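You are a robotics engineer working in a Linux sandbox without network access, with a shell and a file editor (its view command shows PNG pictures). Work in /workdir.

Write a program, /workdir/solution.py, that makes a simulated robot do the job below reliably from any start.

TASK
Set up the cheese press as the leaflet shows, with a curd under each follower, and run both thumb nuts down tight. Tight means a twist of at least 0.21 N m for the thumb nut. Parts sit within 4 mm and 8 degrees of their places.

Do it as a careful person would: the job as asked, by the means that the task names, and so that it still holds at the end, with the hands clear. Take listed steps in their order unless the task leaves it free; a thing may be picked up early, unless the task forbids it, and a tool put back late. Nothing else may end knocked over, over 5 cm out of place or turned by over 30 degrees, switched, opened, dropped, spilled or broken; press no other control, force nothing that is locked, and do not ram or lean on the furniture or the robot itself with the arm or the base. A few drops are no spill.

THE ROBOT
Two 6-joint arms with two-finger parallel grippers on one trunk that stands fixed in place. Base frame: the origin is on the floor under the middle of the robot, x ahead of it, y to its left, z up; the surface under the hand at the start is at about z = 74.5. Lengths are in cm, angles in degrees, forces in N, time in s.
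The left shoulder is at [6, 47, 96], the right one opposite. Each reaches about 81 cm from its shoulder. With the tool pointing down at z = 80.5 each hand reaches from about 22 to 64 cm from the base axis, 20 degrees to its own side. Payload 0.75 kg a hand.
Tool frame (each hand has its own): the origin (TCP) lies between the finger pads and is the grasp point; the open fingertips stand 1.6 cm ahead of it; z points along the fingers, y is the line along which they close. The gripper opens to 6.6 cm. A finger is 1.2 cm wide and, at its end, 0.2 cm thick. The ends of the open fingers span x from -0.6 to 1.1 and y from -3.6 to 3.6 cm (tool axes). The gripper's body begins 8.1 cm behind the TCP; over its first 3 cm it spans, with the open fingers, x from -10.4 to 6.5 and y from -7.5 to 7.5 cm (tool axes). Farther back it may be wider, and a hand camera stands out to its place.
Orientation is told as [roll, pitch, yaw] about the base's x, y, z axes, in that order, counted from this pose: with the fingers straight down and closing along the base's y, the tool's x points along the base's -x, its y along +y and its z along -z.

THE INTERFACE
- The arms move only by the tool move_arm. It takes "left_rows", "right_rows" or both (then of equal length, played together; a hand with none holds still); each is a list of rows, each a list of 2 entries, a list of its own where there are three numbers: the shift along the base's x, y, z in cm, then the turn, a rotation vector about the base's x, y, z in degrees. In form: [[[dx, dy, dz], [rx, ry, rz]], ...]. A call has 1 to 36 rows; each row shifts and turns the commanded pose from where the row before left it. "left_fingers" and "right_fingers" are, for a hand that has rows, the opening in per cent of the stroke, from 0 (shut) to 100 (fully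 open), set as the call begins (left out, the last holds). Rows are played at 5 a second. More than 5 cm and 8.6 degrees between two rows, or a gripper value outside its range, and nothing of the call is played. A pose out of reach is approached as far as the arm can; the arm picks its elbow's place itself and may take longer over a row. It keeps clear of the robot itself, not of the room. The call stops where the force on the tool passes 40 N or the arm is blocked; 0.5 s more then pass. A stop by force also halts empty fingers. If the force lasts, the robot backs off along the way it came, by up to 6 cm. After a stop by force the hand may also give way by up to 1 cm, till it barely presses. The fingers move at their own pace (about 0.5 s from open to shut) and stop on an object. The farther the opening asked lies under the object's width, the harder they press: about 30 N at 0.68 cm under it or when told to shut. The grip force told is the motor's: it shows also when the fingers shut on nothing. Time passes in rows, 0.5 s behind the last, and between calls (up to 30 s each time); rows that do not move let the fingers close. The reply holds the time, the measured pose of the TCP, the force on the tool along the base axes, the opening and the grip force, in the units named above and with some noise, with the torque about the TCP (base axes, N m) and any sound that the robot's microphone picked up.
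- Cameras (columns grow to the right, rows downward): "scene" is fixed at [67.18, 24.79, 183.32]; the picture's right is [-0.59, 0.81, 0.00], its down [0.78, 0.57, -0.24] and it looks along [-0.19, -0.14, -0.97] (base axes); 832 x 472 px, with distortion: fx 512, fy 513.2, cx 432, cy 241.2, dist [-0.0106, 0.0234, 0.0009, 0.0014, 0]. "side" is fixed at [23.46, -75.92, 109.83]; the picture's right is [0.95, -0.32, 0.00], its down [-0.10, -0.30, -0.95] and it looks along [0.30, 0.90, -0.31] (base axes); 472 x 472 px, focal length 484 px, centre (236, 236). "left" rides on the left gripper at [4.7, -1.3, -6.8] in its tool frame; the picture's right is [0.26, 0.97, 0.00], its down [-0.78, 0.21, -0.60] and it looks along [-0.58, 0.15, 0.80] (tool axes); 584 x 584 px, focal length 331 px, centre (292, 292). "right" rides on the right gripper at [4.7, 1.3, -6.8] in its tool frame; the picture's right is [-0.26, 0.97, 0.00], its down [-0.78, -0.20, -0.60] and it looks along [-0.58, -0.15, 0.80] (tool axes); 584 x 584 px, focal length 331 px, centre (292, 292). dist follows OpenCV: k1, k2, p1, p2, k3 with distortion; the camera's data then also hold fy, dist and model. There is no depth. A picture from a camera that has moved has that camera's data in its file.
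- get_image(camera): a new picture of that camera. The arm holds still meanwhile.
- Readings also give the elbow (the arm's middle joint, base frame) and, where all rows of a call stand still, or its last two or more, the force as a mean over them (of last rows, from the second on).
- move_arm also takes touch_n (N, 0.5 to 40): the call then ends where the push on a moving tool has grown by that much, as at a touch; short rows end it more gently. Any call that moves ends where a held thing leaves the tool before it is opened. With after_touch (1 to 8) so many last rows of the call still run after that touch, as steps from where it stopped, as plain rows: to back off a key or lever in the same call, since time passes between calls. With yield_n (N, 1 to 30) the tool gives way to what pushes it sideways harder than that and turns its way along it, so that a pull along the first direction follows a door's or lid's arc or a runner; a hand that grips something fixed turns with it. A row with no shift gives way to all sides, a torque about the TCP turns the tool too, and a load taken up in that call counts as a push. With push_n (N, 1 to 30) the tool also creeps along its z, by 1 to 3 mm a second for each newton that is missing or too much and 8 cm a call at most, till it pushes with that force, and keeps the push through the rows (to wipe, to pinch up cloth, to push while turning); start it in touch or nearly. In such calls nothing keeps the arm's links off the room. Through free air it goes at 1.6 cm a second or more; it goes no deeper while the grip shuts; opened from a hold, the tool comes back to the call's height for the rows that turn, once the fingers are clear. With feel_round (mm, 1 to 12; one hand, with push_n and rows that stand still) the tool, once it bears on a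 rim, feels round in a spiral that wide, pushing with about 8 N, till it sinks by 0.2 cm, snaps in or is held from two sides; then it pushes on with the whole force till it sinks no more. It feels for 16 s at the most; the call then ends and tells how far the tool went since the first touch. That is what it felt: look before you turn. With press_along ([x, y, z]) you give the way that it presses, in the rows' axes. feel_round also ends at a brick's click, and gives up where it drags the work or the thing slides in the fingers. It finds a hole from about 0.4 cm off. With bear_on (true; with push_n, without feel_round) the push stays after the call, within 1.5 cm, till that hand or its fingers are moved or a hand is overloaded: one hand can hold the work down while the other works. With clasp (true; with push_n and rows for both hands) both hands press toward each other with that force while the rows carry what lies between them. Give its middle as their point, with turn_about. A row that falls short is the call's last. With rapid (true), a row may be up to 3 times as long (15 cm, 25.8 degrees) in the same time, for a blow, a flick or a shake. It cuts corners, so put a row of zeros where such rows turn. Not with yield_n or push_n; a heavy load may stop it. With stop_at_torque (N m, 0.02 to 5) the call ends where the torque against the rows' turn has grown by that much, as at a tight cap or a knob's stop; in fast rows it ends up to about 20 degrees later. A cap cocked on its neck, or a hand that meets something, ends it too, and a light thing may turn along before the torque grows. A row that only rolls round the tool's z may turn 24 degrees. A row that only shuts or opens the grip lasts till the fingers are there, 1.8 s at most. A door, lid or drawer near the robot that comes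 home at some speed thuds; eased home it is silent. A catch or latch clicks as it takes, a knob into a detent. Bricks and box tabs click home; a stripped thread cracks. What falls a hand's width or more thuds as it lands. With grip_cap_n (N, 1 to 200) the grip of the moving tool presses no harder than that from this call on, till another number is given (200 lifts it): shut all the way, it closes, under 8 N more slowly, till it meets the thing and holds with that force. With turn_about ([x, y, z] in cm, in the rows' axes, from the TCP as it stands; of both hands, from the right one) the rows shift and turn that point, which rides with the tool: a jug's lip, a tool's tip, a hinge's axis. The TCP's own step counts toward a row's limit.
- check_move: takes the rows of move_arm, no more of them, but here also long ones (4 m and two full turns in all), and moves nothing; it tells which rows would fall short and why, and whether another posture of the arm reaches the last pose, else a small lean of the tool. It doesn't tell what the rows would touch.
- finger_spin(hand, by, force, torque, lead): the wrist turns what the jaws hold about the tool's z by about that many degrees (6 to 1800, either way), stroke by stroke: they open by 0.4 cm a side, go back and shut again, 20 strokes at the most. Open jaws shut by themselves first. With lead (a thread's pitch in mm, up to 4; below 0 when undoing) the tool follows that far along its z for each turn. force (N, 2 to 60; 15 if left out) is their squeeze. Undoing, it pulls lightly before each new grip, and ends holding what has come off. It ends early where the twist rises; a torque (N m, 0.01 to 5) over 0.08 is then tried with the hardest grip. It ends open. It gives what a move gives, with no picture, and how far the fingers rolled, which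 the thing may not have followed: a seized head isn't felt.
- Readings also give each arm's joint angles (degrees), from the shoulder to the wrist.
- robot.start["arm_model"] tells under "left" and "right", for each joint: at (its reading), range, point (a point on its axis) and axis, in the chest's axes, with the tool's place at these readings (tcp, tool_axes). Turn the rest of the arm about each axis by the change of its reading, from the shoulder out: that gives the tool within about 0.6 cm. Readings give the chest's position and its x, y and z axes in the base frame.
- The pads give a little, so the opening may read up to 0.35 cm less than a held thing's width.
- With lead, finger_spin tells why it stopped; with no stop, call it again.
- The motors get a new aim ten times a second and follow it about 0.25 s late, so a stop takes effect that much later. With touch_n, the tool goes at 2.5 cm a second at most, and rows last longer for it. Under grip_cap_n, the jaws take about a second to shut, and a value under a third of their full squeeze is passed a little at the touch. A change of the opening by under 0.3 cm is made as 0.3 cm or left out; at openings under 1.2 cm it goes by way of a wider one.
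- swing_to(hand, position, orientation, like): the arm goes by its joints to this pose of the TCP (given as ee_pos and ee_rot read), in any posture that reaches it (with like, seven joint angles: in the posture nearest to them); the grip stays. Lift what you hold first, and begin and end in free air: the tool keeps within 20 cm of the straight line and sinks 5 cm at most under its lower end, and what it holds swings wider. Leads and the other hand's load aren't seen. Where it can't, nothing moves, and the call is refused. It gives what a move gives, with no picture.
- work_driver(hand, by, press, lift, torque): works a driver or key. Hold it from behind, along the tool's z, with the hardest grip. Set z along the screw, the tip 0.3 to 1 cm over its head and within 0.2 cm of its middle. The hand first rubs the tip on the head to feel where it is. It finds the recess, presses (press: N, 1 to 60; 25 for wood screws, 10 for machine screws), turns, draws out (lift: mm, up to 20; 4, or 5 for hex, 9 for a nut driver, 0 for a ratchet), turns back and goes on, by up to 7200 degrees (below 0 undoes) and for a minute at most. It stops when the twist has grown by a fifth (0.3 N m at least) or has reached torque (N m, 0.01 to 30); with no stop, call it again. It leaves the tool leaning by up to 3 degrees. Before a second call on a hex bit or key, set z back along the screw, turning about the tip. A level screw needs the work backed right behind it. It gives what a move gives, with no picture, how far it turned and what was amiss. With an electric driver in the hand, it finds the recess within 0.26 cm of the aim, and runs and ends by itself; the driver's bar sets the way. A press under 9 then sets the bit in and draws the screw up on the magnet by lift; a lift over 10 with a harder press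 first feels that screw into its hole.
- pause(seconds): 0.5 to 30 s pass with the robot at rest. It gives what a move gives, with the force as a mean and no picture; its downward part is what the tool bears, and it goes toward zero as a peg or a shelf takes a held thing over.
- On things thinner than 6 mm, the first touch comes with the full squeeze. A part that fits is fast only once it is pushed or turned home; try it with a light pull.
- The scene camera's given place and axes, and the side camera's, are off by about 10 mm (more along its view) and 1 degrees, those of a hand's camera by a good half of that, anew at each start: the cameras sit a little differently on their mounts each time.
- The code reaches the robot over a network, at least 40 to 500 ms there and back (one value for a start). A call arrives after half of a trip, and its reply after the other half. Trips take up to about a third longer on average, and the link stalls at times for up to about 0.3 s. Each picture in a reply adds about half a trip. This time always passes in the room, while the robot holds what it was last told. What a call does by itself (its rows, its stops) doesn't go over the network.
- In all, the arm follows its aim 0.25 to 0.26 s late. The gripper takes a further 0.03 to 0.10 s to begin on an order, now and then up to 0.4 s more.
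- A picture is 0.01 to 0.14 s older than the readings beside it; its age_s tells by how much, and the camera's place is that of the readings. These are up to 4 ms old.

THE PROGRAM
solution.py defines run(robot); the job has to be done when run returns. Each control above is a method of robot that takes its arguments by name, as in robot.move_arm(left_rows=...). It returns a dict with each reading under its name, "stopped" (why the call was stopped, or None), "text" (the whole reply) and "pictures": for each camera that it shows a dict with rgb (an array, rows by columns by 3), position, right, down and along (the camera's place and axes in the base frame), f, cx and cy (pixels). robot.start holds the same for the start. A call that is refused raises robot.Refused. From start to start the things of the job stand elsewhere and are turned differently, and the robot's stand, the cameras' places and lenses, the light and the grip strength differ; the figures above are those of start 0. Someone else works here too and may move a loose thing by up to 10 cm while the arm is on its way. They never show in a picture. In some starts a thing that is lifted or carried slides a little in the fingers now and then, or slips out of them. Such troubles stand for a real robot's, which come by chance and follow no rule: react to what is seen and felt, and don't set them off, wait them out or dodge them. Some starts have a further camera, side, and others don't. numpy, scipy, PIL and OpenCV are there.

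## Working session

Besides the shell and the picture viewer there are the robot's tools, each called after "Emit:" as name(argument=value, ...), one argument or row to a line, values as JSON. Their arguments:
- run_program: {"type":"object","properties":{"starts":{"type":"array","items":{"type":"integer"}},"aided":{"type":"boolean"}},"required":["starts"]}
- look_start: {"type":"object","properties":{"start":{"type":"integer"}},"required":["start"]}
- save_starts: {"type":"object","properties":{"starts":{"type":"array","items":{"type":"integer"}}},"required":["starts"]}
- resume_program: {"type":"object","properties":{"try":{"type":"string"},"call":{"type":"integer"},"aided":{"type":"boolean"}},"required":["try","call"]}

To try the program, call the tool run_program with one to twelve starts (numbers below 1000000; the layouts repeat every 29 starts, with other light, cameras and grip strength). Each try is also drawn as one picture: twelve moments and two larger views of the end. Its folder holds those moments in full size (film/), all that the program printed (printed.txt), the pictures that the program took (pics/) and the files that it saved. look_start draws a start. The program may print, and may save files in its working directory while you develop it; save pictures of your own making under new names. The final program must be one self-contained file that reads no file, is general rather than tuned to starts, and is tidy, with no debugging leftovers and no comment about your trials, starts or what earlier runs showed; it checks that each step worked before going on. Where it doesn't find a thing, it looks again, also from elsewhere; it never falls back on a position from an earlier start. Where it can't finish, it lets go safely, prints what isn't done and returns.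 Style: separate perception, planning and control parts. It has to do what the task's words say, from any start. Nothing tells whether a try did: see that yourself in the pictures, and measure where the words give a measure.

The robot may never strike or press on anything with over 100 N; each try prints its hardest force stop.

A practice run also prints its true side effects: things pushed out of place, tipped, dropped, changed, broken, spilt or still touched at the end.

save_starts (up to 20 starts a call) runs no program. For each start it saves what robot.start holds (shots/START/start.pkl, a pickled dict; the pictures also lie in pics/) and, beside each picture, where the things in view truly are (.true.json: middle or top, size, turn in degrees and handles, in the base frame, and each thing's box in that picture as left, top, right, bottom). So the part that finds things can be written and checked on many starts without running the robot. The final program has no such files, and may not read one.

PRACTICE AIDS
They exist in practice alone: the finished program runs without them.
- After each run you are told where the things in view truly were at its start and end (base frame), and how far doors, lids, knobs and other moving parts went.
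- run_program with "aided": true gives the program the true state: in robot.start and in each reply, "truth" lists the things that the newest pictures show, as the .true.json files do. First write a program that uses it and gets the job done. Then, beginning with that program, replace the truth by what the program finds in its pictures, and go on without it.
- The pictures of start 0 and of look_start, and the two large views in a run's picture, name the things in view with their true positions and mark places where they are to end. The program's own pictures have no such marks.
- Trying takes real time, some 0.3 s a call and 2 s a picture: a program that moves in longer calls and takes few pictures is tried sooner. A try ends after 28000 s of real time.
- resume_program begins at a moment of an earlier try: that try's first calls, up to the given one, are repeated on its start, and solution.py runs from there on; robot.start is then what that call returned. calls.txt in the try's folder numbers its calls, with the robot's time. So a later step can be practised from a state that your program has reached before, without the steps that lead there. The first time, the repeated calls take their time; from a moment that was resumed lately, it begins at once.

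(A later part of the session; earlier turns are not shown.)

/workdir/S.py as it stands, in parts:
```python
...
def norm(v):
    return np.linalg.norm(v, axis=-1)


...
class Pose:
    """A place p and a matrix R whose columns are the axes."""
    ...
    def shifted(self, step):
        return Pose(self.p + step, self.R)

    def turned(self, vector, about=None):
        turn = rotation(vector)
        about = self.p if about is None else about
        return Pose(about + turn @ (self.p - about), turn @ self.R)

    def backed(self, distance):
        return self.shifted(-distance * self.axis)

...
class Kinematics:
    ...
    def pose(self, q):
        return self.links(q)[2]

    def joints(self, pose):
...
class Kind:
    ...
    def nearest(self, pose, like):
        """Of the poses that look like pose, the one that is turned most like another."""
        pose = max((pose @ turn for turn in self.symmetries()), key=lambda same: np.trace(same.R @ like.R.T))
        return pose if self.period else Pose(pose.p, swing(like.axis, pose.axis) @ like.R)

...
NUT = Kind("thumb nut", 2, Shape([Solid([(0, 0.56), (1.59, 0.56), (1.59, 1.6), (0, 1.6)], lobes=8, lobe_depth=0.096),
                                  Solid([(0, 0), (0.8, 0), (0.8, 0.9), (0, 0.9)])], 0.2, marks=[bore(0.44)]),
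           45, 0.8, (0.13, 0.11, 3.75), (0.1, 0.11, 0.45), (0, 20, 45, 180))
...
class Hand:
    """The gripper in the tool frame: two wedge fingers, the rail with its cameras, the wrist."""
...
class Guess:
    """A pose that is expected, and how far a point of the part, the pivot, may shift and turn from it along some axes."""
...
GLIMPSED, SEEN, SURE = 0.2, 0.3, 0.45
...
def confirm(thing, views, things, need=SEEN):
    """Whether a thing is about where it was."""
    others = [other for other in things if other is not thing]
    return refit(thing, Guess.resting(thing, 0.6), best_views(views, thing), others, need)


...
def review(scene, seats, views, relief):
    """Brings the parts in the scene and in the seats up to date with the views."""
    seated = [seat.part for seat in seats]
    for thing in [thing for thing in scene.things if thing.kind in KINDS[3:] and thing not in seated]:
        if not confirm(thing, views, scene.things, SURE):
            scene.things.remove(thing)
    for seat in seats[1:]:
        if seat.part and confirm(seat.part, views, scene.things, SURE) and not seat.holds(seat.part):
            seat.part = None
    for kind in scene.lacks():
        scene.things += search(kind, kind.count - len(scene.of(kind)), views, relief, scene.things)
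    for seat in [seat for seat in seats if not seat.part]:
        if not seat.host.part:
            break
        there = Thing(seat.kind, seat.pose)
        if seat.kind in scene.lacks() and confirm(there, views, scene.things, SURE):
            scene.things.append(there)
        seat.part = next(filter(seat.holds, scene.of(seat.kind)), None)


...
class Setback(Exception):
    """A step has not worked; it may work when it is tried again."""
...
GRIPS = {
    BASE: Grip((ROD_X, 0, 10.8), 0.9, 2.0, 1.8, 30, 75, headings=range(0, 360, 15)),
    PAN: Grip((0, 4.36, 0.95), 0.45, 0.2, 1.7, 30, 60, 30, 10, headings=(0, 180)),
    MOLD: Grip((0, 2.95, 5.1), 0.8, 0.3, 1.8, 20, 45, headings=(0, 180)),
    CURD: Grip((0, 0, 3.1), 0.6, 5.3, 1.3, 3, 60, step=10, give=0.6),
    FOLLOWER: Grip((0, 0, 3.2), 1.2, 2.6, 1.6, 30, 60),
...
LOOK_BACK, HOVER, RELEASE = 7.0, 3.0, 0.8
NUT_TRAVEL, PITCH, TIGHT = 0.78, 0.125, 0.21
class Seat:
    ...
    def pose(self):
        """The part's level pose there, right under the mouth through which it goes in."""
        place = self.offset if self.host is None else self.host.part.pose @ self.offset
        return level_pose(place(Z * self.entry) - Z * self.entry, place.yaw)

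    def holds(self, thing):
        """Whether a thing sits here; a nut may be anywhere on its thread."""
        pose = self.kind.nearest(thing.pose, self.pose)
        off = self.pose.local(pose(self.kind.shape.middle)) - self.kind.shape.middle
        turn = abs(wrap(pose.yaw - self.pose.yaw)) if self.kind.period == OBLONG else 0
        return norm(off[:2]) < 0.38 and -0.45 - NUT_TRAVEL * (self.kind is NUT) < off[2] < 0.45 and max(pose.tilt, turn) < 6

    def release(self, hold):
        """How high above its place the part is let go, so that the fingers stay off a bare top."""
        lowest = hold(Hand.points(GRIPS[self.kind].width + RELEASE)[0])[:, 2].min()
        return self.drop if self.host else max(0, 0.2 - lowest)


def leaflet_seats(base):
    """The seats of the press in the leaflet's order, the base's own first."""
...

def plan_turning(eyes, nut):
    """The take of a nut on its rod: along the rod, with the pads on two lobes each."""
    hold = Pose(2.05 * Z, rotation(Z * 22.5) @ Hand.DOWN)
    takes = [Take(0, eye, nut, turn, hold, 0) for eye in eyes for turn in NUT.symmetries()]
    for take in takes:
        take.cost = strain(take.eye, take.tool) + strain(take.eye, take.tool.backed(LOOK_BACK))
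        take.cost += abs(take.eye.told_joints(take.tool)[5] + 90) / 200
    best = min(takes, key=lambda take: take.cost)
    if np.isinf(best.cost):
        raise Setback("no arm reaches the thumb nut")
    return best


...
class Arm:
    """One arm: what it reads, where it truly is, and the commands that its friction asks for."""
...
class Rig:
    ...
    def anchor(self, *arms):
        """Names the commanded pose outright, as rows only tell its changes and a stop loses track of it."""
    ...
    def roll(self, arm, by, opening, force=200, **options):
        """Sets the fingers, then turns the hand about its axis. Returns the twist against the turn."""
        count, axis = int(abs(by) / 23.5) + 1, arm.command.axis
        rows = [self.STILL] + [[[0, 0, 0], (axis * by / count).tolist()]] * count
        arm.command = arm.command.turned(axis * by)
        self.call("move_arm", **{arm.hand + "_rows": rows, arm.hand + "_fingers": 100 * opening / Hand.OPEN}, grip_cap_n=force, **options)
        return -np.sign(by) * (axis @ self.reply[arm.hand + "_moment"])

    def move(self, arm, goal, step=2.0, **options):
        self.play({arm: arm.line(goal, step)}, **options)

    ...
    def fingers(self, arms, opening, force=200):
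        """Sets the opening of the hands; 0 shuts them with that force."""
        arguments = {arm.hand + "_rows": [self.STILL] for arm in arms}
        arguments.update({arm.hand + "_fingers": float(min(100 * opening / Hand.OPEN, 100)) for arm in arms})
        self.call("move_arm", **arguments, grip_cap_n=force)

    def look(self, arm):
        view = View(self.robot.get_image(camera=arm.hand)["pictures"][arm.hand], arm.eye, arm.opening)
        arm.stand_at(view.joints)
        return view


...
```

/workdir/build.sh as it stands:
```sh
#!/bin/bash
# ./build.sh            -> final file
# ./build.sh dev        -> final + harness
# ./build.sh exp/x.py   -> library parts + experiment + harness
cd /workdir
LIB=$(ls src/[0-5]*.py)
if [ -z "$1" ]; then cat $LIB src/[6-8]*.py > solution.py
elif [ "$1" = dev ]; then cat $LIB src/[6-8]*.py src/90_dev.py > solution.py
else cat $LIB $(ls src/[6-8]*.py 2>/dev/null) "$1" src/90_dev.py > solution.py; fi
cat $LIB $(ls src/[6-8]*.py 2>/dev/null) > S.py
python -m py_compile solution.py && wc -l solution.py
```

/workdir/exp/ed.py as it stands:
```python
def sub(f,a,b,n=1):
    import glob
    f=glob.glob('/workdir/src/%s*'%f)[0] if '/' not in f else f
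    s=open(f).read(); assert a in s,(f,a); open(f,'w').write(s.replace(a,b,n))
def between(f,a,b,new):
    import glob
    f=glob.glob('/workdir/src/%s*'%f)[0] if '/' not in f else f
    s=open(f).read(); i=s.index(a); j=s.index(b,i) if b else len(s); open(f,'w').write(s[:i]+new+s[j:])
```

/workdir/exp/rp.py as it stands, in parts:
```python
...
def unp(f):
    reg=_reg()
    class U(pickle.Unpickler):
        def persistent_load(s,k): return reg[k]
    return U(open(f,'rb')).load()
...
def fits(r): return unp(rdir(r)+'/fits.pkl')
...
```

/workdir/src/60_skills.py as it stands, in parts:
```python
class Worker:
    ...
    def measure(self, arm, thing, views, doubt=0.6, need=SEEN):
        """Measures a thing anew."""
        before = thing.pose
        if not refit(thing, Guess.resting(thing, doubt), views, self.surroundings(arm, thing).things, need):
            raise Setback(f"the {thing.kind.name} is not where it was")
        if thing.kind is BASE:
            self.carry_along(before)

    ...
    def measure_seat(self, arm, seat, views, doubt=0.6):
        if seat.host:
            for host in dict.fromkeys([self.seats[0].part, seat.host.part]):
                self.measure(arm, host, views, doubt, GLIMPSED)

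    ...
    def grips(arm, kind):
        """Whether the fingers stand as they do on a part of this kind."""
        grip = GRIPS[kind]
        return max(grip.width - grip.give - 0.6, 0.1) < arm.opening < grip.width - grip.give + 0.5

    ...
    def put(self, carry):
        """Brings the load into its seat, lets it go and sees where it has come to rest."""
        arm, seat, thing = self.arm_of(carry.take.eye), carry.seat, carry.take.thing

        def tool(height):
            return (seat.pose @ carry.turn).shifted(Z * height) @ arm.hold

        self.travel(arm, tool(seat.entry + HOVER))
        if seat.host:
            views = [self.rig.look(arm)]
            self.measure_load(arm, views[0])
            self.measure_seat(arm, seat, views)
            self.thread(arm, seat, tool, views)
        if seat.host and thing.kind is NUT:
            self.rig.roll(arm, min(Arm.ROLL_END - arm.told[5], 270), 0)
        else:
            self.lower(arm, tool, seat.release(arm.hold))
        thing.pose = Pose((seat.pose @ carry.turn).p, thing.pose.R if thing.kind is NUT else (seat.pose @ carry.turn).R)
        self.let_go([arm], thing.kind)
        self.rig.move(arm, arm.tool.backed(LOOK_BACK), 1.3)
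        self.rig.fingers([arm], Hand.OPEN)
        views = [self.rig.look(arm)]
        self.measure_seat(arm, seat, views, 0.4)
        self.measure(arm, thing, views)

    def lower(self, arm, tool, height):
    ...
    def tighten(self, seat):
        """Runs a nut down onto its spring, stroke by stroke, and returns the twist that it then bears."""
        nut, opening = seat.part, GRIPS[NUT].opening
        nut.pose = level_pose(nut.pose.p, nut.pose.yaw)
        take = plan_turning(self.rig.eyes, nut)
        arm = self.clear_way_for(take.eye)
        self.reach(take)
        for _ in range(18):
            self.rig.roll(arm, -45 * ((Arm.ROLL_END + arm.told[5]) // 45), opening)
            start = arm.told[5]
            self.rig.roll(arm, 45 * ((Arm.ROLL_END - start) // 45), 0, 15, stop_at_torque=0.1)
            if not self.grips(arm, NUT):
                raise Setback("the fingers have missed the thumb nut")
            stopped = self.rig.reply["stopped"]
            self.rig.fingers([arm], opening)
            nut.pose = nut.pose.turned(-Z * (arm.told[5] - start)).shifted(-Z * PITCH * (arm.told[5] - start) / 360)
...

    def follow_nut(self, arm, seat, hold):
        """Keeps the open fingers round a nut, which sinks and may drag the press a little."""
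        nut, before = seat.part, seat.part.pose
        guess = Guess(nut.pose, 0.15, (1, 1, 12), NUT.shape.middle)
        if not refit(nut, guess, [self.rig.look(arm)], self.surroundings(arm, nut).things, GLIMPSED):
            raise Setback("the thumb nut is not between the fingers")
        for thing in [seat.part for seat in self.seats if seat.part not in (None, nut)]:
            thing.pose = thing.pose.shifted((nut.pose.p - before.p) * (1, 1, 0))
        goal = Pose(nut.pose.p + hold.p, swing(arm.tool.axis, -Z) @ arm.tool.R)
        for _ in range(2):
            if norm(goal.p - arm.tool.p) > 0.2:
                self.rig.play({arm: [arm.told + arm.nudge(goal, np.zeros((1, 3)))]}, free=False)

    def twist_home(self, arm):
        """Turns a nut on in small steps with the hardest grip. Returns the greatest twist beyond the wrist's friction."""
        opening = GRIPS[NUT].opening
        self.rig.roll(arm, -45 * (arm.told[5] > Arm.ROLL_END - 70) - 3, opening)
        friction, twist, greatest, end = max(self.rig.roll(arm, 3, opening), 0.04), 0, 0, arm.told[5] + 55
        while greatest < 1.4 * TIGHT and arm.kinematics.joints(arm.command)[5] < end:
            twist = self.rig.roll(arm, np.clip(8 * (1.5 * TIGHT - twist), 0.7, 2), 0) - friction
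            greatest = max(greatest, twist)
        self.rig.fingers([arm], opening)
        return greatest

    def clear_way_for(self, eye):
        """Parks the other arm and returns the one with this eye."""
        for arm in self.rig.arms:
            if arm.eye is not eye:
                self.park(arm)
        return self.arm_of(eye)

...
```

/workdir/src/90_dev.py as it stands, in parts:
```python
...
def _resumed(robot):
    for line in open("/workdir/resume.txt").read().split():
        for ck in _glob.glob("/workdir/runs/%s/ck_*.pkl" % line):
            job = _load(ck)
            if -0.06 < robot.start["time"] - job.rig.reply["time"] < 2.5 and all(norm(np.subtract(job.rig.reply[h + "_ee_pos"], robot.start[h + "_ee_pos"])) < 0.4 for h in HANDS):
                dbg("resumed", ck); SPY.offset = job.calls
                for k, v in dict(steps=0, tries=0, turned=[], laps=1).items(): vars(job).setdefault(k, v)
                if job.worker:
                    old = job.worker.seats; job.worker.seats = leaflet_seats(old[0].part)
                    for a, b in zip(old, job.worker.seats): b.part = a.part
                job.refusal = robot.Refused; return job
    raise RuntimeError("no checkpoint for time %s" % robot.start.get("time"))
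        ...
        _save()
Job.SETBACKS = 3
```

View /workdir/v/a.png

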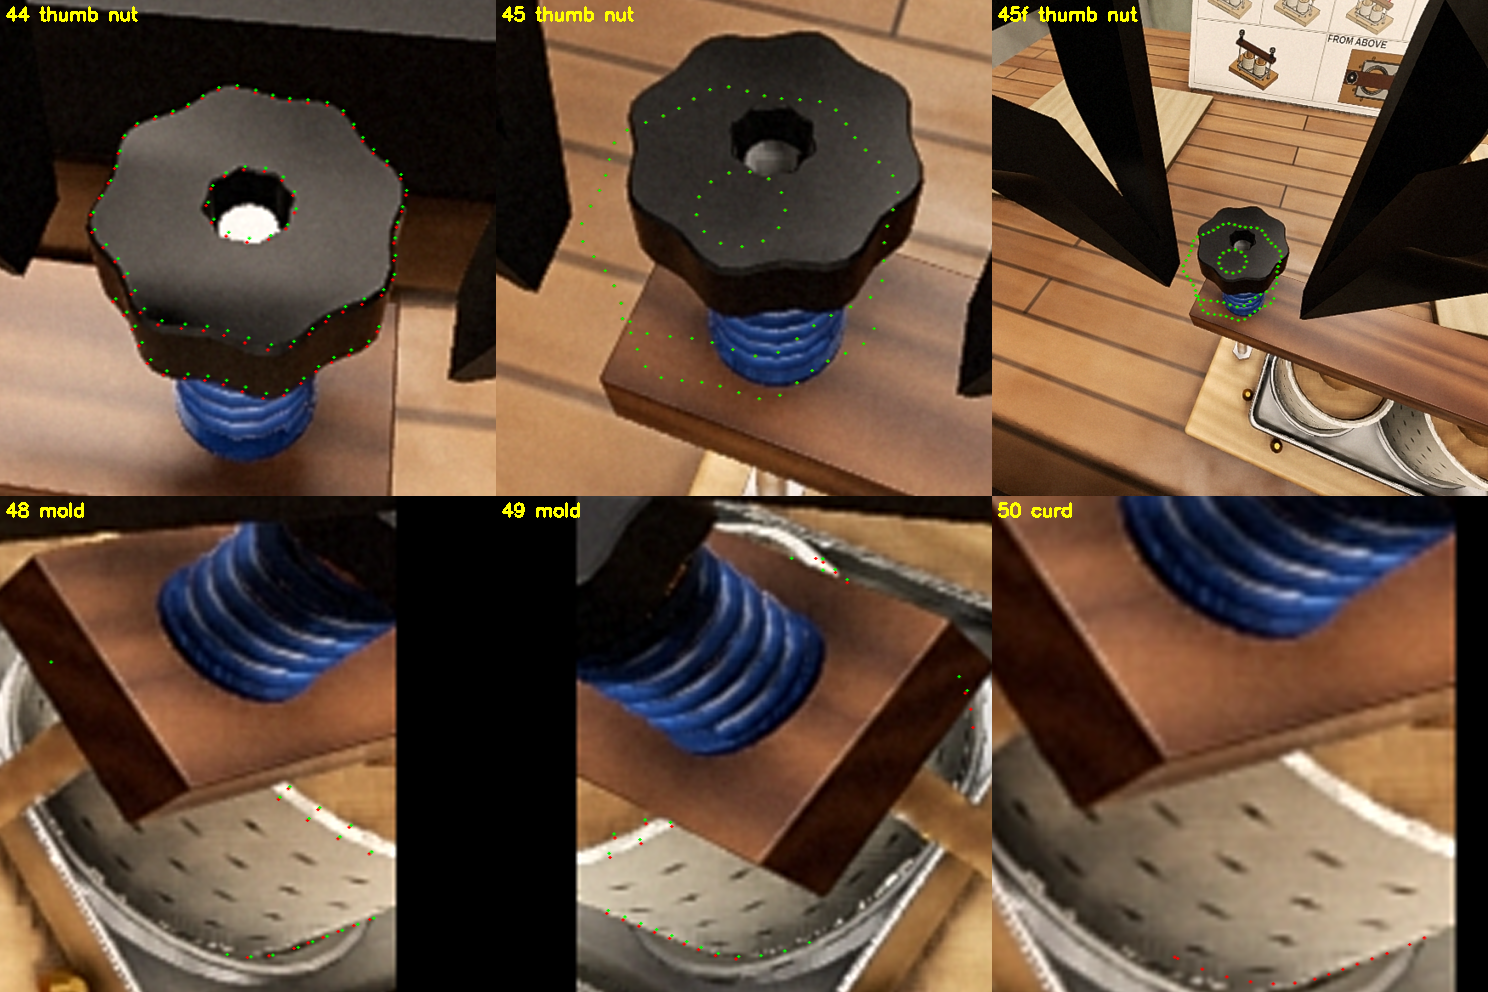

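```bash
cd /workdir; export OMP_NUM_THREADS=1; cat > exp/t1.py <<'E'
from rp import *
job=unp('runs/026_start0/ck_541.pkl')
F=fits('026')
seats=job.worker.seats
for s in seats: print(s.kind.name, s.pose.p, s.pose.yaw, s.part.pose.p, s.part.pose.yaw, s.part.pose.tilt, s.holds(s.part))
print(F[46][2].p,F[46][2].yaw, F[48][2].p)
b=seats[0].part; b.pose=F[46][2]
seats[2].part.pose=F[48][2]
s=seats[2]; print(s.pose.p, s.holds(s.part), s.kind.nearest(s.part.pose,s.pose).p, s.kind.nearest(s.part.pose,s.pose).tilt)
E
python exp/t1.py
```

```text
base [28.24  0.05 74.4 ] 91.18470369465223 [28.23 -0.34 74.32] 89.60334078941199 0.3687924110069128 False
whey pan [28.21 -0.36 76.8 ] 89.60334078941199 [28.09 -0.24 76.95] -90.36760882632119 0.7568657462185474 True
mold [28.18 -4.05 77.13] 89.60334078941199 [28.2   3.47 77.32] -105.83009643500421 0.2942546294665121 False
mold [28.23  3.33 77.16] 89.60334078941199 [28.14 -4.02 77.27] 74.753386947516 0.9917270857194626 False
curd [28.2   3.44 77.78] -105.83009643500421 [28.06  3.45 77.78] 88.9280204266072 0.1931709036912542 True
curd [28.09 -3.92 77.73] 74.753386947516 [28.36 -4.07 77.75] -45.34346284759898 0.0711262543637175 True
follower [28.2   3.44 81.78] -105.83009643500421 [28.18  3.43 81.64] 104.11842054810855 0.16617878729188706 True
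follower [28.09 -3.92 81.73] 74.753386947516 [28.05 -3.85 81.69] 149.76513034932276 0.24733054168973717 True
bar [28.15 -0.42 86.1 ] 89.60334078941199 [28.16 -0.45 86.36] 89.53427517608085 0.1417389355297491 True
spring [ 28.08 -10.12  87.66] 89.60334078941199 [ 28.14 -10.24  87.68] -75.73518788581814 0.24957510570021263 True
spring [28.21  9.28 87.75] 89.60334078941199 [28.12  9.26 87.65] -165.29461478506607 0.3389145567902614 True
thumb nut [ 28.08 -10.12  91.43] 89.60334078941199 [ 28.13 -10.06  90.98] 79.7273818293021 0.48164683862345564 True
thumb nut [28.21  9.28 91.52] 89.60334078941199 [28.44  9.35 90.87] -63.14937709359787 2.0927858683044556 True
[28.82 -0.36 74.4 ] 87.06529125258284 [28.99  3.46 77.25]
[28.63 -4.03 77.23] False [28.99  3.46 77.25] 0.19184694924109505
```

```bash
cd /workdir; export OMP_NUM_THREADS=1; PYTHONPATH=exp python - <<'E'
from ed import *
sub('90','''                if job.worker:
                    old = job.worker.seats; job.worker.seats = leaflet_seats(old[0].part)
                    for a, b in zip(old, job.worker.seats): b.part = a.part
''','')
sub('90','Job.SETBACKS = 3','Job.SETBACKS = 5')
sub('30','''    for seat in seats[1:]:
        if seat.part and confirm(seat.part, views, scene.things, SURE) and not seat.holds(seat.part):
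            seat.part = None
''','''    for k, seat in reversed(list(enumerate(seats))[1:]):
        if seat.part and not any(later.covers(seat) for later in seats[k + 1:]):
            if not (confirm(seat.part, views, scene.things) and seat.holds(seat.part)):
                scene.things.remove(seat.part)
                seat.part = None
''')
sub('40','''    def release(self, hold):''','''    def covers(self, earlier):
        """Whether there is a part here that lies over the part in an earlier seat."""
        return self.part and norm((self.pose.p - earlier.pose.p)[:2]) < max(self.kind.shape.radius, earlier.kind.shape.radius)

    def release(self, hold):''')
sub('40','hold = Pose(2.05 * Z, rotation','hold = Pose(1.2 * Z, rotation')
between('60','''        for _ in range(18):''','''        self.rig.move(arm, arm.tool.backed(LOOK_BACK), 1.3)
        self.rig.fingers([arm], Hand.OPEN)
        views = [self.rig.look(arm)]
        self.measure_seat(arm, seat, views, 0.4)
        self.measure(arm, nut, views)
        if twist''','''        resists = nut.pose.p[2] < seat.pose.p[2] - NUT_TRAVEL + 0.12
        for _ in range(18):
            twist = self.twist_home(arm, nut) if resists else 0
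            if twist > TIGHT:
                break
            resists = self.stroke(arm, nut)
            self.follow_nut(arm, seat, take.hold)
''')
sub('60','''    def follow_nut(self''','''    def stroke(self, arm, nut):
        """Turns a nut as far as the wrist goes, with a grip that can slip, and tells whether it has resisted."""
        opening = GRIPS[NUT].opening
        self.rig.roll(arm, -45 * ((Arm.ROLL_END + arm.told[5]) // 45), opening)
        start = arm.told[5]
        self.rig.roll(arm, 45 * ((Arm.ROLL_END - start) // 45), 0, 15, stop_at_torque=0.1)
        stopped = self.rig.reply["stopped"]
        if not stopped and not self.grips(arm, NUT):
            raise Setback("the fingers have missed the thumb nut")
        self.rig.fingers([arm], opening)
        nut.pose = screwed(nut.pose, arm.told[5] - start)
        if stopped:
            self.rig.anchor(arm)
        return bool(stopped)

    def follow_nut(self''')
between('60','''    def twist_home(self''','''    def clear_way_for''','''    def twist_home(self, arm, nut):
        """Turns a nut on in small steps with the hardest grip. Returns the greatest twist beyond the wrist's friction."""
        opening = GRIPS[NUT].opening
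        self.rig.roll(arm, -45 * (arm.told[5] > Arm.ROLL_END - 70) - 3, opening)
        friction, twist, greatest, start = max(self.rig.roll(arm, 3, opening), 0.04), 0, 0, arm.told[5]
        while greatest < 1.5 * TIGHT and arm.kinematics.joints(arm.command)[5] < start + 40:
            twist = self.rig.roll(arm, np.clip(8 * (1.7 * TIGHT - twist), 0.7, 2), 0) - friction
            greatest = max(greatest, twist)
        self.rig.fingers([arm], opening)
        nut.pose = screwed(nut.pose, arm.told[5] - start)
        return greatest if greatest > 1.25 * TIGHT else 0

''')
sub('60','''        nut, opening = seat.part, GRIPS[NUT].opening
        nut.pose = level''','''        nut = seat.part
        nut.pose = level''')
sub('60','guess = Guess(nut.pose, 0.15, (1, 1, 12), NUT.shape.middle)','guess = Guess(nut.pose, (0.4, 0.4, 0.15), (1, 1, 12), NUT.shape.middle)')
sub('40','''def plan_turning(''','''def screwed(pose, angle):
    """A nut's pose when it has been turned down its rod by an angle."""
    return pose.turned(-Z * angle).shifted(-Z * PITCH * angle / 360)


def plan_turning(''')
E
sed -n '/def tighten/,/def clear_way/p' src/60_skills.py; ./build.sh dev
```

```text
    def tighten(self, seat):
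        """Runs a nut down onto its spring, stroke by stroke, and returns the twist that it then bears."""
        nut = seat.part
        nut.pose = level_pose(nut.pose.p, nut.pose.yaw)
        take = plan_turning(self.rig.eyes, nut)
        arm = self.clear_way_for(take.eye)
        self.reach(take)
        resists = nut.pose.p[2] < seat.pose.p[2] - NUT_TRAVEL + 0.12
        for _ in range(18):
            twist = self.twist_home(arm, nut) if resists else 0
            if twist > TIGHT:
                break
            resists = self.stroke(arm, nut)
            self.follow_nut(arm, seat, take.hold)
        self.rig.move(arm, arm.tool.backed(LOOK_BACK), 1.3)
        self.rig.fingers([arm], Hand.OPEN)
        views = [self.rig.look(arm)]
        self.measure_seat(arm, seat, views, 0.4)
        self.measure(arm, nut, views)
        if twist <= TIGHT or nut.pose.p[2] > seat.pose.p[2] - NUT_TRAVEL + 0.4:
            raise Setback("the thumb nut does not run down")
        return twist

    def stroke(self, arm, nut):
        """Turns a nut as far as the wrist goes, with a grip that can slip, and tells whether it has resisted."""
        opening = GRIPS[NUT].opening
        self.rig.roll(arm, -45 * ((Arm.ROLL_END + arm.told[5]) // 45), opening)
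        start = arm.told[5]
        self.rig.roll(arm, 45 * ((Arm.ROLL_END - start) // 45), 0, 15, stop_at_torque=0.1)
        stopped = self.rig.reply["stopped"]
        if not stopped and not self.grips(arm, NUT):
            raise Setback("the fingers have missed the thumb nut")
        self.rig.fingers([arm], opening)
        nut.pose = screwed(nut.pose, arm.told[5] - start)
        if stopped:
            self.rig.anchor(arm)
        return bool(stopped)

    def follow_nut(self, arm, seat, hold):
        """Keeps the open fingers round a nut, which sinks and may drag the press a little."""
        nut, before = seat.part, seat.part.pose
        guess = Guess(nut.pose, (0.4, 0.4, 0.15), (1, 1, 12), NUT.shape.middle)
        if not refit(nut, guess, [self.rig.look(arm)], self.surroundings(arm, nut).things, GLIMPSED):
            raise Setback("the thumb nut is not between the fingers")
        for thing in [seat.part for seat in self.seats if seat.part not in (None, nut)]:
            thing.pose = thing.pose.shifted((nut.pose.p - before.p) * (1, 1, 0))
        goal = Pose(nut.pose.p + hold.p, swing(arm.tool.axis, -Z) @ arm.tool.R)
        for _ in range(2):
            if norm(goal.p - arm.tool.p) > 0.2:
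                self.rig.play({arm: [arm.told + arm.nudge(goal, np.zeros((1, 3)))]}, free=False)

    def twist_home(self, arm, nut):
        """Turns a nut on in small steps with the hardest grip. Returns the greatest twist beyond the wrist's friction."""
        opening = GRIPS[NUT].opening
        self.rig.roll(arm, -45 * (arm.told[5] > Arm.ROLL_END - 70) - 3, opening)
        friction, twist, greatest, start = max(self.rig.roll(arm, 3, opening), 0.04), 0, 0, arm.told[5]
        while greatest < 1.5 * TIGHT and arm.kinematics.joints(arm.command)[5] < start + 40:
            twist = self.rig.roll(arm, np.clip(8 * (1.7 * TIGHT - twist), 0.7, 2), 0) - friction
            greatest = max(greatest, twist)
        self.rig.fingers([arm], opening)
        nut.pose = screwed(nut.pose, arm.told[5] - start)
        return greatest if greatest > 1.25 * TIGHT else 0

    def clear_way_for(self, eye):
2158 solution.py
```

Emit:
run_program(
  starts=[1,2,3,4,5,6],
  aided=true,
)

```text
start 1: the program ran to its end; ended at 1190 s after 559 calls; force stops 0; side effects: none; picture: runs/027_start1/film.png
truly, at the start (base frame, cm): cheese press base middle [45.1, 4.8, 83.3], turned -76.0 degrees; whey pan middle [64.5, 42.9, 76.3], turned 1.0 degrees; cheese mold middle [51.2, 49.0, 78.2], turned 93.0 degrees; cheese curd middle [55.2, -16.8, 77.5], turned -93.0 degrees; follower middle [38.3, -14.8, 77.5], turned 165.0 degrees; cheese mold middle [48.7, 37.6, 78.5], turned -109.0 degrees; cheese curd middle [54.8, -25.8, 77.5], turned -93.0 degrees; follower middle [47.6, -19.5, 77.7], turned -83.0 degrees; press bar middle [63.1, -25.6, 77.1], turned -93.0 degrees; press spring middle [47.7, 20.6, 77.0], turned -150.0 degrees; press spring middle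 [35.7, 23.1, 76.0], turned 160.0 degrees; thumb nut middle [54.4, -32.6, 76.3], turned -146.0 degrees; thumb nut middle [37.5, -27.9, 75.7], turned -91.0 degrees; second cheese press parts board middle [52.9, -25.2, 75.4], turned -93.0 degrees; first cheese press parts board middle [53.5, 34.0, 75.6], turned -90.0 degrees
truly, at the end (base frame, cm): cheese press base middle [30.2, 3.0, 83.3], turned -91.0 degrees; whey pan middle [30.2, 3.1, 77.8], turned -91.0 degrees; cheese mold middle [30.2, 6.7, 80.4], turned 49.0 degrees; cheese curd middle [30.1, 6.8, 79.8], turned -108.0 degrees; follower middle [30.2, 6.8, 84.0], turned 49.0 degrees; cheese mold middle [30.1, -0.5, 80.4], turned -94.0 degrees; cheese curd middle [30.0, -0.5, 79.8], turned -92.0 degrees; follower middle [30.1, -0.4, 84.0], turned -95.0 degrees; press bar middle [30.2, 3.1, 87.1], turned -91.0 degrees; press spring middle [30.0, -6.6, 89.4], turned 107.0 degrees; press spring middle [30.4, 12.7, 89.4], turned 57.0 degrees; thumb nut middle [30.0, -6.7, 91.7], turned -75.0 degrees; thumb nut middle [30.3, 12.7, 91.7], turned -165.0 degrees; first cheese press parts board middle [53.5, 34.0, 75.6], turned -90.0 degrees; second cheese press parts board middle [52.9, -25.2, 75.4], turned -93.0 degrees
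The press is set up; the nuts bore 0.35 and 0.39 N m.

start 2: the program ran to its end; ended at 981 s after 426 calls; force stops 1, the hardest at 40 N; side effects: none; picture: runs/027_start2/film.png
truly, at the start (base frame, cm): cheese press base middle [52.4, 2.4, 83.3], turned -172.0 degrees; whey pan middle [60.0, 40.4, 76.3], turned -95.0 degrees; cheese mold middle [49.4, 49.5, 78.1], turned -158.0 degrees; cheese curd middle [62.5, -12.5, 77.5], turned 129.0 degrees; follower middle [43.5, -12.0, 77.7], turned 63.0 degrees; cheese mold middle [50.0, 32.5, 78.5], turned -90.0 degrees; cheese curd middle [55.5, -24.5, 77.5], turned -90.0 degrees; follower middle [47.0, -24.0, 77.7], turned 154.0 degrees; press bar middle [66.0, -32.8, 76.8], turned 99.0 degrees; press spring middle [54.9, 24.8, 77.0], turned 129.0 degrees; press spring middle [35.0, 23.0, 76.0], turned 135.0 degrees; thumb nut middle [51.0, -38.3, 75.8], turned -179.0 degrees; thumb nut middle [44.5, -38.6, 75.5], turned 23.0 degrees; second cheese press parts board middle [53.5, -24.0, 75.4], turned -90.0 degrees; first cheese press parts board middle [53.5, 34.0, 75.6], turned -90.0 degrees
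truly, at the end (base frame, cm): cheese press base middle [28.8, 0.6, 83.3], turned -89.0 degrees; whey pan middle [28.7, 0.5, 77.8], turned -89.0 degrees; cheese mold middle [28.7, 4.3, 80.4], turned 157.0 degrees; cheese curd middle [48.9, -53.1, 77.2], turned -19.0 degrees; follower middle [43.5, -12.0, 77.7], turned 63.0 degrees; cheese mold middle [50.7, -49.4, 77.5], turned 151.0 degrees; cheese curd middle [50.8, -49.3, 77.3], turned 152.0 degrees; follower middle [47.0, -24.0, 77.7], turned 154.0 degrees; press bar middle [66.0, -32.8, 76.8], turned 99.0 degrees; press spring middle [54.9, 24.8, 77.0], turned 129.0 degrees; press spring middle [35.0, 23.0, 76.0], turned 135.0 degrees; thumb nut middle [51.0, -38.4, 75.8], turned -179.0 degrees; thumb nut middle [44.5, -38.6, 75.5], turned 23.0 degrees; first cheese press parts board middle [53.5, 34.0, 75.6], turned -90.0 degrees; second cheese press parts board middle [53.5, -24.0, 75.4], turned -90.0 degrees
Setback: a move was stopped in row 4 (left hand): the force on the tool passed its limit at 40 N (the readings are from after the stop); the commanded pose is now the measured one
Setback: the fingers do not get round the curd
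Setback: no arm can bring a curd to its place
Setback: no arm can bring a curd to its place
Setback: no arm can bring a curd to its place
Not done: a curd is not in its place; a follower is not in its place; a follower is not in its place; a bar is not in its place; a spring is not in its place; a spring is not in its place; a thumb nut is not in its place; a thumb nut is not in its place; the thumb nuts are not both known to be tight

start 3: the program ran to its end; ended at 1785 s after 798 calls; force stops 0; side effects: none; picture: runs/027_start3/film.png
truly, at the start (base frame, cm): cheese press base middle [55.6, 4.9, 83.3], turned 72.0 degrees; whey pan middle [64.2, 38.6, 76.3], turned -168.0 degrees; cheese mold middle [50.3, 40.3, 78.5], turned 89.0 degrees; cheese curd middle [53.5, -16.4, 77.5], turned 115.0 degrees; follower middle [43.1, -16.6, 77.7], turned -89.0 degrees; cheese mold middle [57.2, 25.8, 78.5], turned -46.0 degrees; cheese curd middle [55.0, -31.2, 77.5], turned 97.0 degrees; follower middle [35.4, -12.0, 76.7], turned -124.0 degrees; press bar middle [63.8, -24.0, 77.1], turned -90.0 degrees; press spring middle [54.9, 48.6, 76.0], turned 52.0 degrees; press spring middle [40.2, 26.7, 77.0], turned 8.0 degrees; thumb nut middle [55.0, -38.4, 75.8], turned 70.0 degrees; thumb nut middle [40.4, -31.2, 76.3], turned 145.0 degrees; second cheese press parts board middle [53.5, -24.0, 75.4], turned -90.0 degrees
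truly, at the end (base frame, cm): cheese press base middle [29.3, 5.2, 83.3], turned 92.0 degrees; whey pan middle [29.4, 5.3, 77.8], turned 91.0 degrees; cheese mold middle [29.3, 8.9, 80.4], turned -110.0 degrees; cheese curd middle [29.3, 1.8, 79.8], turned 133.0 degrees; follower middle [29.3, 8.9, 84.0], turned -131.0 degrees; cheese mold middle [29.4, 1.6, 80.4], turned -25.0 degrees; cheese curd middle [29.1, 9.0, 79.8], turned -115.0 degrees; follower middle [29.4, 1.7, 84.0], turned -141.0 degrees; press bar middle [29.4, 5.3, 87.1], turned -88.0 degrees; press spring middle [29.6, -4.4, 89.4], turned -81.0 degrees; press spring middle [29.1, 14.8, 89.4], turned -96.0 degrees; thumb nut middle [29.1, 14.9, 91.7], turned -163.0 degrees; thumb nut middle [29.6, -4.5, 91.7], turned -163.0 degrees; first cheese press parts board middle [53.5, 34.0, 75.6], turned -90.0 degrees; second cheese press parts board middle [53.5, -24.0, 75.4], turned -90.0 degrees
Setback: the fingers do not get round the bar
Setback: the thumb nut does not go into its place
The press is set up; the nuts bore 0.35 and 0.32 N m.

start 4: the program ran to its end; ended at 1501 s after 763 calls; force stops 2, the hardest at 40 N; side effects: none; picture: runs/027_start4/film.png
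truly, at the start (base frame, cm): cheese press base middle [51.2, 5.6, 83.3], turned -21.0 degrees; whey pan middle [68.3, 37.4, 76.2], turned 104.0 degrees; cheese mold middle [48.3, 45.7, 78.5], turned 121.0 degrees; cheese curd middle [52.8, -11.3, 77.5], turned 120.0 degrees; follower middle [44.4, -24.3, 77.7], turned 178.0 degrees; cheese mold middle [50.0, 29.5, 78.5], turned 176.0 degrees; cheese curd middle [52.8, -23.2, 77.5], turned -137.0 degrees; follower middle [34.8, -11.8, 76.7], turned -22.0 degrees; press bar middle [65.9, -34.7, 76.5], turned 101.0 degrees; press spring middle [52.5, 20.9, 77.0], turned 12.0 degrees; press spring middle [36.8, 26.3, 75.4], turned 95.0 degrees; thumb nut middle [53.5, -34.1, 76.3], turned 93.0 degrees; thumb nut middle [43.3, -34.8, 76.3], turned 94.0 degrees; second cheese press parts board middle [52.6, -23.0, 75.4], turned -89.0 degrees; first cheese press parts board middle [53.5, 34.0, 75.6], turned -90.0 degrees
truly, at the end (base frame, cm): cheese press base middle [29.0, 4.9, 83.3], turned -87.0 degrees; whey pan middle [28.9, 4.9, 77.8], turned -87.0 degrees; cheese mold middle [29.1, 1.3, 80.4], turned 132.0 degrees; cheese curd middle [28.8, 8.6, 79.8], turned 168.0 degrees; follower middle [29.0, 1.4, 84.0], turned 42.0 degrees; cheese mold middle [28.7, 8.6, 80.4], turned 2.0 degrees; cheese curd middle [29.1, 1.4, 79.8], turned -127.0 degrees; follower middle [28.8, 8.5, 84.0], turned -33.0 degrees; press bar middle [29.0, 5.0, 87.1], turned 93.0 degrees; press spring middle [29.4, -4.8, 89.4], turned 44.0 degrees; press spring middle [28.4, 14.6, 89.4], turned 117.0 degrees; thumb nut middle [28.4, 14.6, 91.7], turned -163.0 degrees; thumb nut middle [29.5, -4.8, 91.7], turned 155.0 degrees; first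 cheese press parts board middle [53.5, 34.0, 75.6], turned -90.0 degrees; second cheese press parts board middle [52.6, -23.0, 75.4], turned -89.0 degrees
Setback: a move was stopped in row 4 (right hand): the force on the tool passed its limit at 40 N (the readings are from after the stop); the commanded pose is now the measured one
Setback: a move was stopped in row 3 (right hand): the force on the tool passed its limit at 40 N (the readings are from after the stop); the commanded pose is now the measured one
Setback: the thumb nut is not between the fingers
The press is set up; the nuts bore 0.37 and 0.32 N m.

start 5: the program ran to its end; ended at 2104 s after 771 calls; force stops 0; side effects: none; picture: runs/027_start5/film.png
truly, at the start (base frame, cm): cheese press base middle [49.2, 6.4, 83.3], turned 87.0 degrees; whey pan middle [65.3, 37.9, 76.3], turned 172.0 degrees; cheese mold middle [55.0, 49.7, 78.2], turned 80.0 degrees; cheese curd middle [48.8, -13.8, 77.5], turned -49.0 degrees; follower middle [37.7, -17.2, 77.5], turned -25.0 degrees; cheese mold middle [50.8, 34.0, 78.5], turned -28.0 degrees; cheese curd middle [53.9, -26.0, 77.5], turned 165.0 degrees; follower middle [45.0, -24.6, 77.7], turned -88.0 degrees; press bar middle [64.6, -25.5, 77.1], turned 88.0 degrees; press spring middle [65.3, 23.6, 77.0], turned 138.0 degrees; press spring middle [44.9, 22.1, 77.0], turned -9.0 degrees; thumb nut middle [55.6, -36.4, 76.3], turned -31.0 degrees; thumb nut middle [38.0, -30.2, 75.7], turned -94.0 degrees; second cheese press parts board middle [53.0, -23.9, 75.4], turned -88.0 degrees
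truly, at the end (base frame, cm): cheese press base middle [30.0, 0.8, 83.3], turned 87.0 degrees; whey pan middle [30.1, 0.9, 77.8], turned 87.0 degrees; cheese mold middle [30.2, 4.5, 80.4], turned 30.0 degrees; cheese curd middle [30.0, 4.5, 79.8], turned -137.0 degrees; follower middle [30.2, 4.6, 84.0], turned -150.0 degrees; cheese mold middle [29.9, -2.9, 80.4], turned -90.0 degrees; cheese curd middle [30.0, -2.8, 79.8], turned 10.0 degrees; follower middle [30.0, -2.8, 84.0], turned 84.0 degrees; press bar middle [64.6, -25.5, 77.1], turned 88.0 degrees; press spring middle [65.3, 23.6, 77.0], turned 138.0 degrees; press spring middle [44.9, 22.1, 77.0], turned -9.0 degrees; thumb nut middle [55.6, -36.4, 76.3], turned -31.0 degrees; thumb nut middle [38.0, -30.2, 75.7], turned -94.0 degrees; first cheese press parts board middle [52.6, 34.6, 75.6], turned -93.0 degrees; second cheese press parts board middle [53.0, -23.9, 75.4], turned -88.0 degrees
Setback: the bar is not where it was
Setback: the bar is not where it was
Setback: a bar is not to be seen
Setback: a bar is not to be seen
Setback: a bar is not to be seen
Not done: a bar is not in its place; a spring is not in its place; a spring is not in its place; a thumb nut is not in its place; a thumb nut is not in its place; the thumb nuts are not both known to be tight

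start 6: the program ran to its end; ended at 2118 s after 924 calls; force stops 0; side effects: none; picture: runs/027_start6/film.png
truly, at the start (base frame, cm): cheese press base middle [51.0, -4.7, 83.3], turned -15.0 degrees; whey pan middle [61.3, 24.5, 76.3], turned -88.0 degrees; cheese mold middle [47.4, 32.0, 78.5], turned 67.0 degrees; cheese curd middle [50.1, -47.1, 77.5], turned -159.0 degrees; follower middle [44.7, -32.5, 77.7], turned 90.0 degrees; cheese mold middle [50.4, 22.6, 78.5], turned -88.0 degrees; cheese curd middle [53.9, -34.2, 77.5], turned -110.0 degrees; follower middle [37.1, -28.1, 77.3], turned -4.0 degrees; press bar middle [63.1, -31.4, 77.1], turned 93.0 degrees; press spring middle [63.1, 35.4, 77.0], turned 57.0 degrees; press spring middle [43.3, 17.7, 77.0], turned -89.0 degrees; thumb nut middle [57.4, -41.8, 76.3], turned 21.0 degrees; thumb nut middle [37.5, -38.7, 75.3], turned -119.0 degrees; second cheese press parts board middle [53.5, -34.0, 75.4], turned -90.0 degrees; first cheese press parts board middle [53.8, 24.3, 75.6], turned -88.0 degrees
truly, at the end (base frame, cm): cheese press base middle [29.6, -1.6, 83.3], turned -94.0 degrees; whey pan middle [29.6, -1.6, 77.8], turned -94.0 degrees; cheese mold middle [29.3, -5.2, 80.4], turned 69.0 degrees; cheese curd middle [29.3, -5.3, 79.8], turned -158.0 degrees; follower middle [29.4, -5.3, 84.0], turned 24.0 degrees; cheese mold middle [29.8, 2.2, 80.4], turned -47.0 degrees; cheese curd middle [29.9, 2.4, 79.8], turned 102.0 degrees; follower middle [29.8, 2.2, 84.0], turned 131.0 degrees; press bar middle [29.6, -1.5, 87.1], turned 87.0 degrees; press spring middle [29.0, -11.2, 89.4], turned -90.0 degrees; press spring middle [30.2, 8.1, 89.4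], turned -130.0 degrees; thumb nut middle [30.2, 8.1, 92.4], turned 25.0 degrees; thumb nut middle [28.9, -11.3, 91.7], turned -40.0 degrees; second cheese press parts board middle [53.5, -34.0, 75.4], turned -90.0 degrees; first cheese press parts board middle [53.8, 24.3, 75.6], turned -88.0 degrees
Setback: a move was stopped in row 8 (left hand): the held thing left the tool; the commanded pose is now the measured one
Setback: a move was stopped in row 6 (right hand): the held thing left the tool; the commanded pose is now the measured one
Setback: the thumb nut is not where it was
Setback: a mold is not to be seen
Setback: a mold is not to be seen
Not done: a mold is not in its place; a mold is not in its place; a curd is not in its place; a curd is not in its place; a follower is not in its place; a follower is not in its place; a bar is not in its place; a spring is not in its place; a spring is not in its place; a thumb nut is not in its place; a thumb nut is not in its place; the thumb nuts are not both known to be tight
```

```bash
cd /workdir; cat > exp/sum.sh <<'E'
#!/bin/bash
# exp/sum.sh RUN : the key lines of each dev.txt
for d in /workdir/runs/$1*; do echo "== $d"; grep -E "SETBACK|REACH|PUT |TIGHT|FAILED|real s|Error|calibrate" $d/dev.txt | sed -E 's/ p \[[^]]*\]//; s/ +/ /g' | cut -c1-${2:-110}; done
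E
chmod +x exp/sum.sh; grep -h "real s" runs/027*/dev.txt; exp/sum.sh 027_start2
```

```text
real s 1587 cpu 131 sim 1189.5 pics 135
real s 1235 cpu 190 sim 981.1 pics 172
real s 2246 cpu 176 sim 1784.4 pics 212
real s 1918 cpu 192 sim 1500.6 pics 223
real s 2605 cpu 721 sim 2104.1 pics 389
real s 2819 cpu 617 sim 2117.5 pics 340
== /workdir/runs/027_start2
calibrate 243
[41 77s] REACH left base lean 45 roll 0 cost 0.0 tool tilt 45
[49 122s] REACH right base lean 15 roll 0 cost 0.0 tool tilt 15
[65 148s] SETBACK a move was stopped in row 4 (left hand): the force on the tool passed its limit at 40 N (the
[113 244s] REACH left base lean 45 roll 0 cost 0.0 tool tilt 45
[124 279s] REACH right base lean 15 roll 0 cost 0.0 tool tilt 15
[143 324s] REACH left whey pan lean 0 roll 0 cost 0.3 tool tilt 0
[156 348s] PUT whey pan lean 1 roll 1 to [28.65 0.21 77.03] cost 0.4
 PUT off [ 0.11 0.09 -0. ] tilt 0.2
[168 375s] REACH left mold lean 0 roll 0 cost 0.0 tool tilt 0
[179 395s] PUT mold lean 1 roll -1 to [28.75 -3.44 77.33] cost 0.5
 PUT off [-0.01 0.02 0.07] tilt 0.4
[193 421s] REACH left mold lean 15 roll 0 cost 0.0 tool tilt 2
[205 445s] PUT mold lean 15 roll 0 to [28.65 3.9 77.22] cost 0.5
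 PUT off [ 0.03 -0.05 0.12] tilt 0.2
[220 482s] REACH right curd lean 0 roll 0 cost 0.0 tool tilt 0
[236 507s] PUT curd lean 0 roll 0 to [28.75 -3.38 77.72] cost 0.3
 PUT off [-0.61 0.74 0.49] tilt 9.6
[248 536s] REACH right curd lean 20 roll 0 cost 1.9 tool tilt 20
[260 567s] SETBACK the fingers do not get round the curd
[306 684s] REACH right curd lean 20 roll 0 cost 2.9 tool tilt 20
[324 715s] PUT curd lean 19 roll 0 to [28.8 -3.37 77.87] cost 0.7
 PUT off [-0.22 -0.16 0.03] tilt 0.2
[338 747s] SETBACK no arm can bring a curd to its place
[379 839s] SETBACK no arm can bring a curd to its place
[423 951s] SETBACK no arm can bring a curd to its place
real s 1235 cpu 190 sim 981.1 pics 172
```

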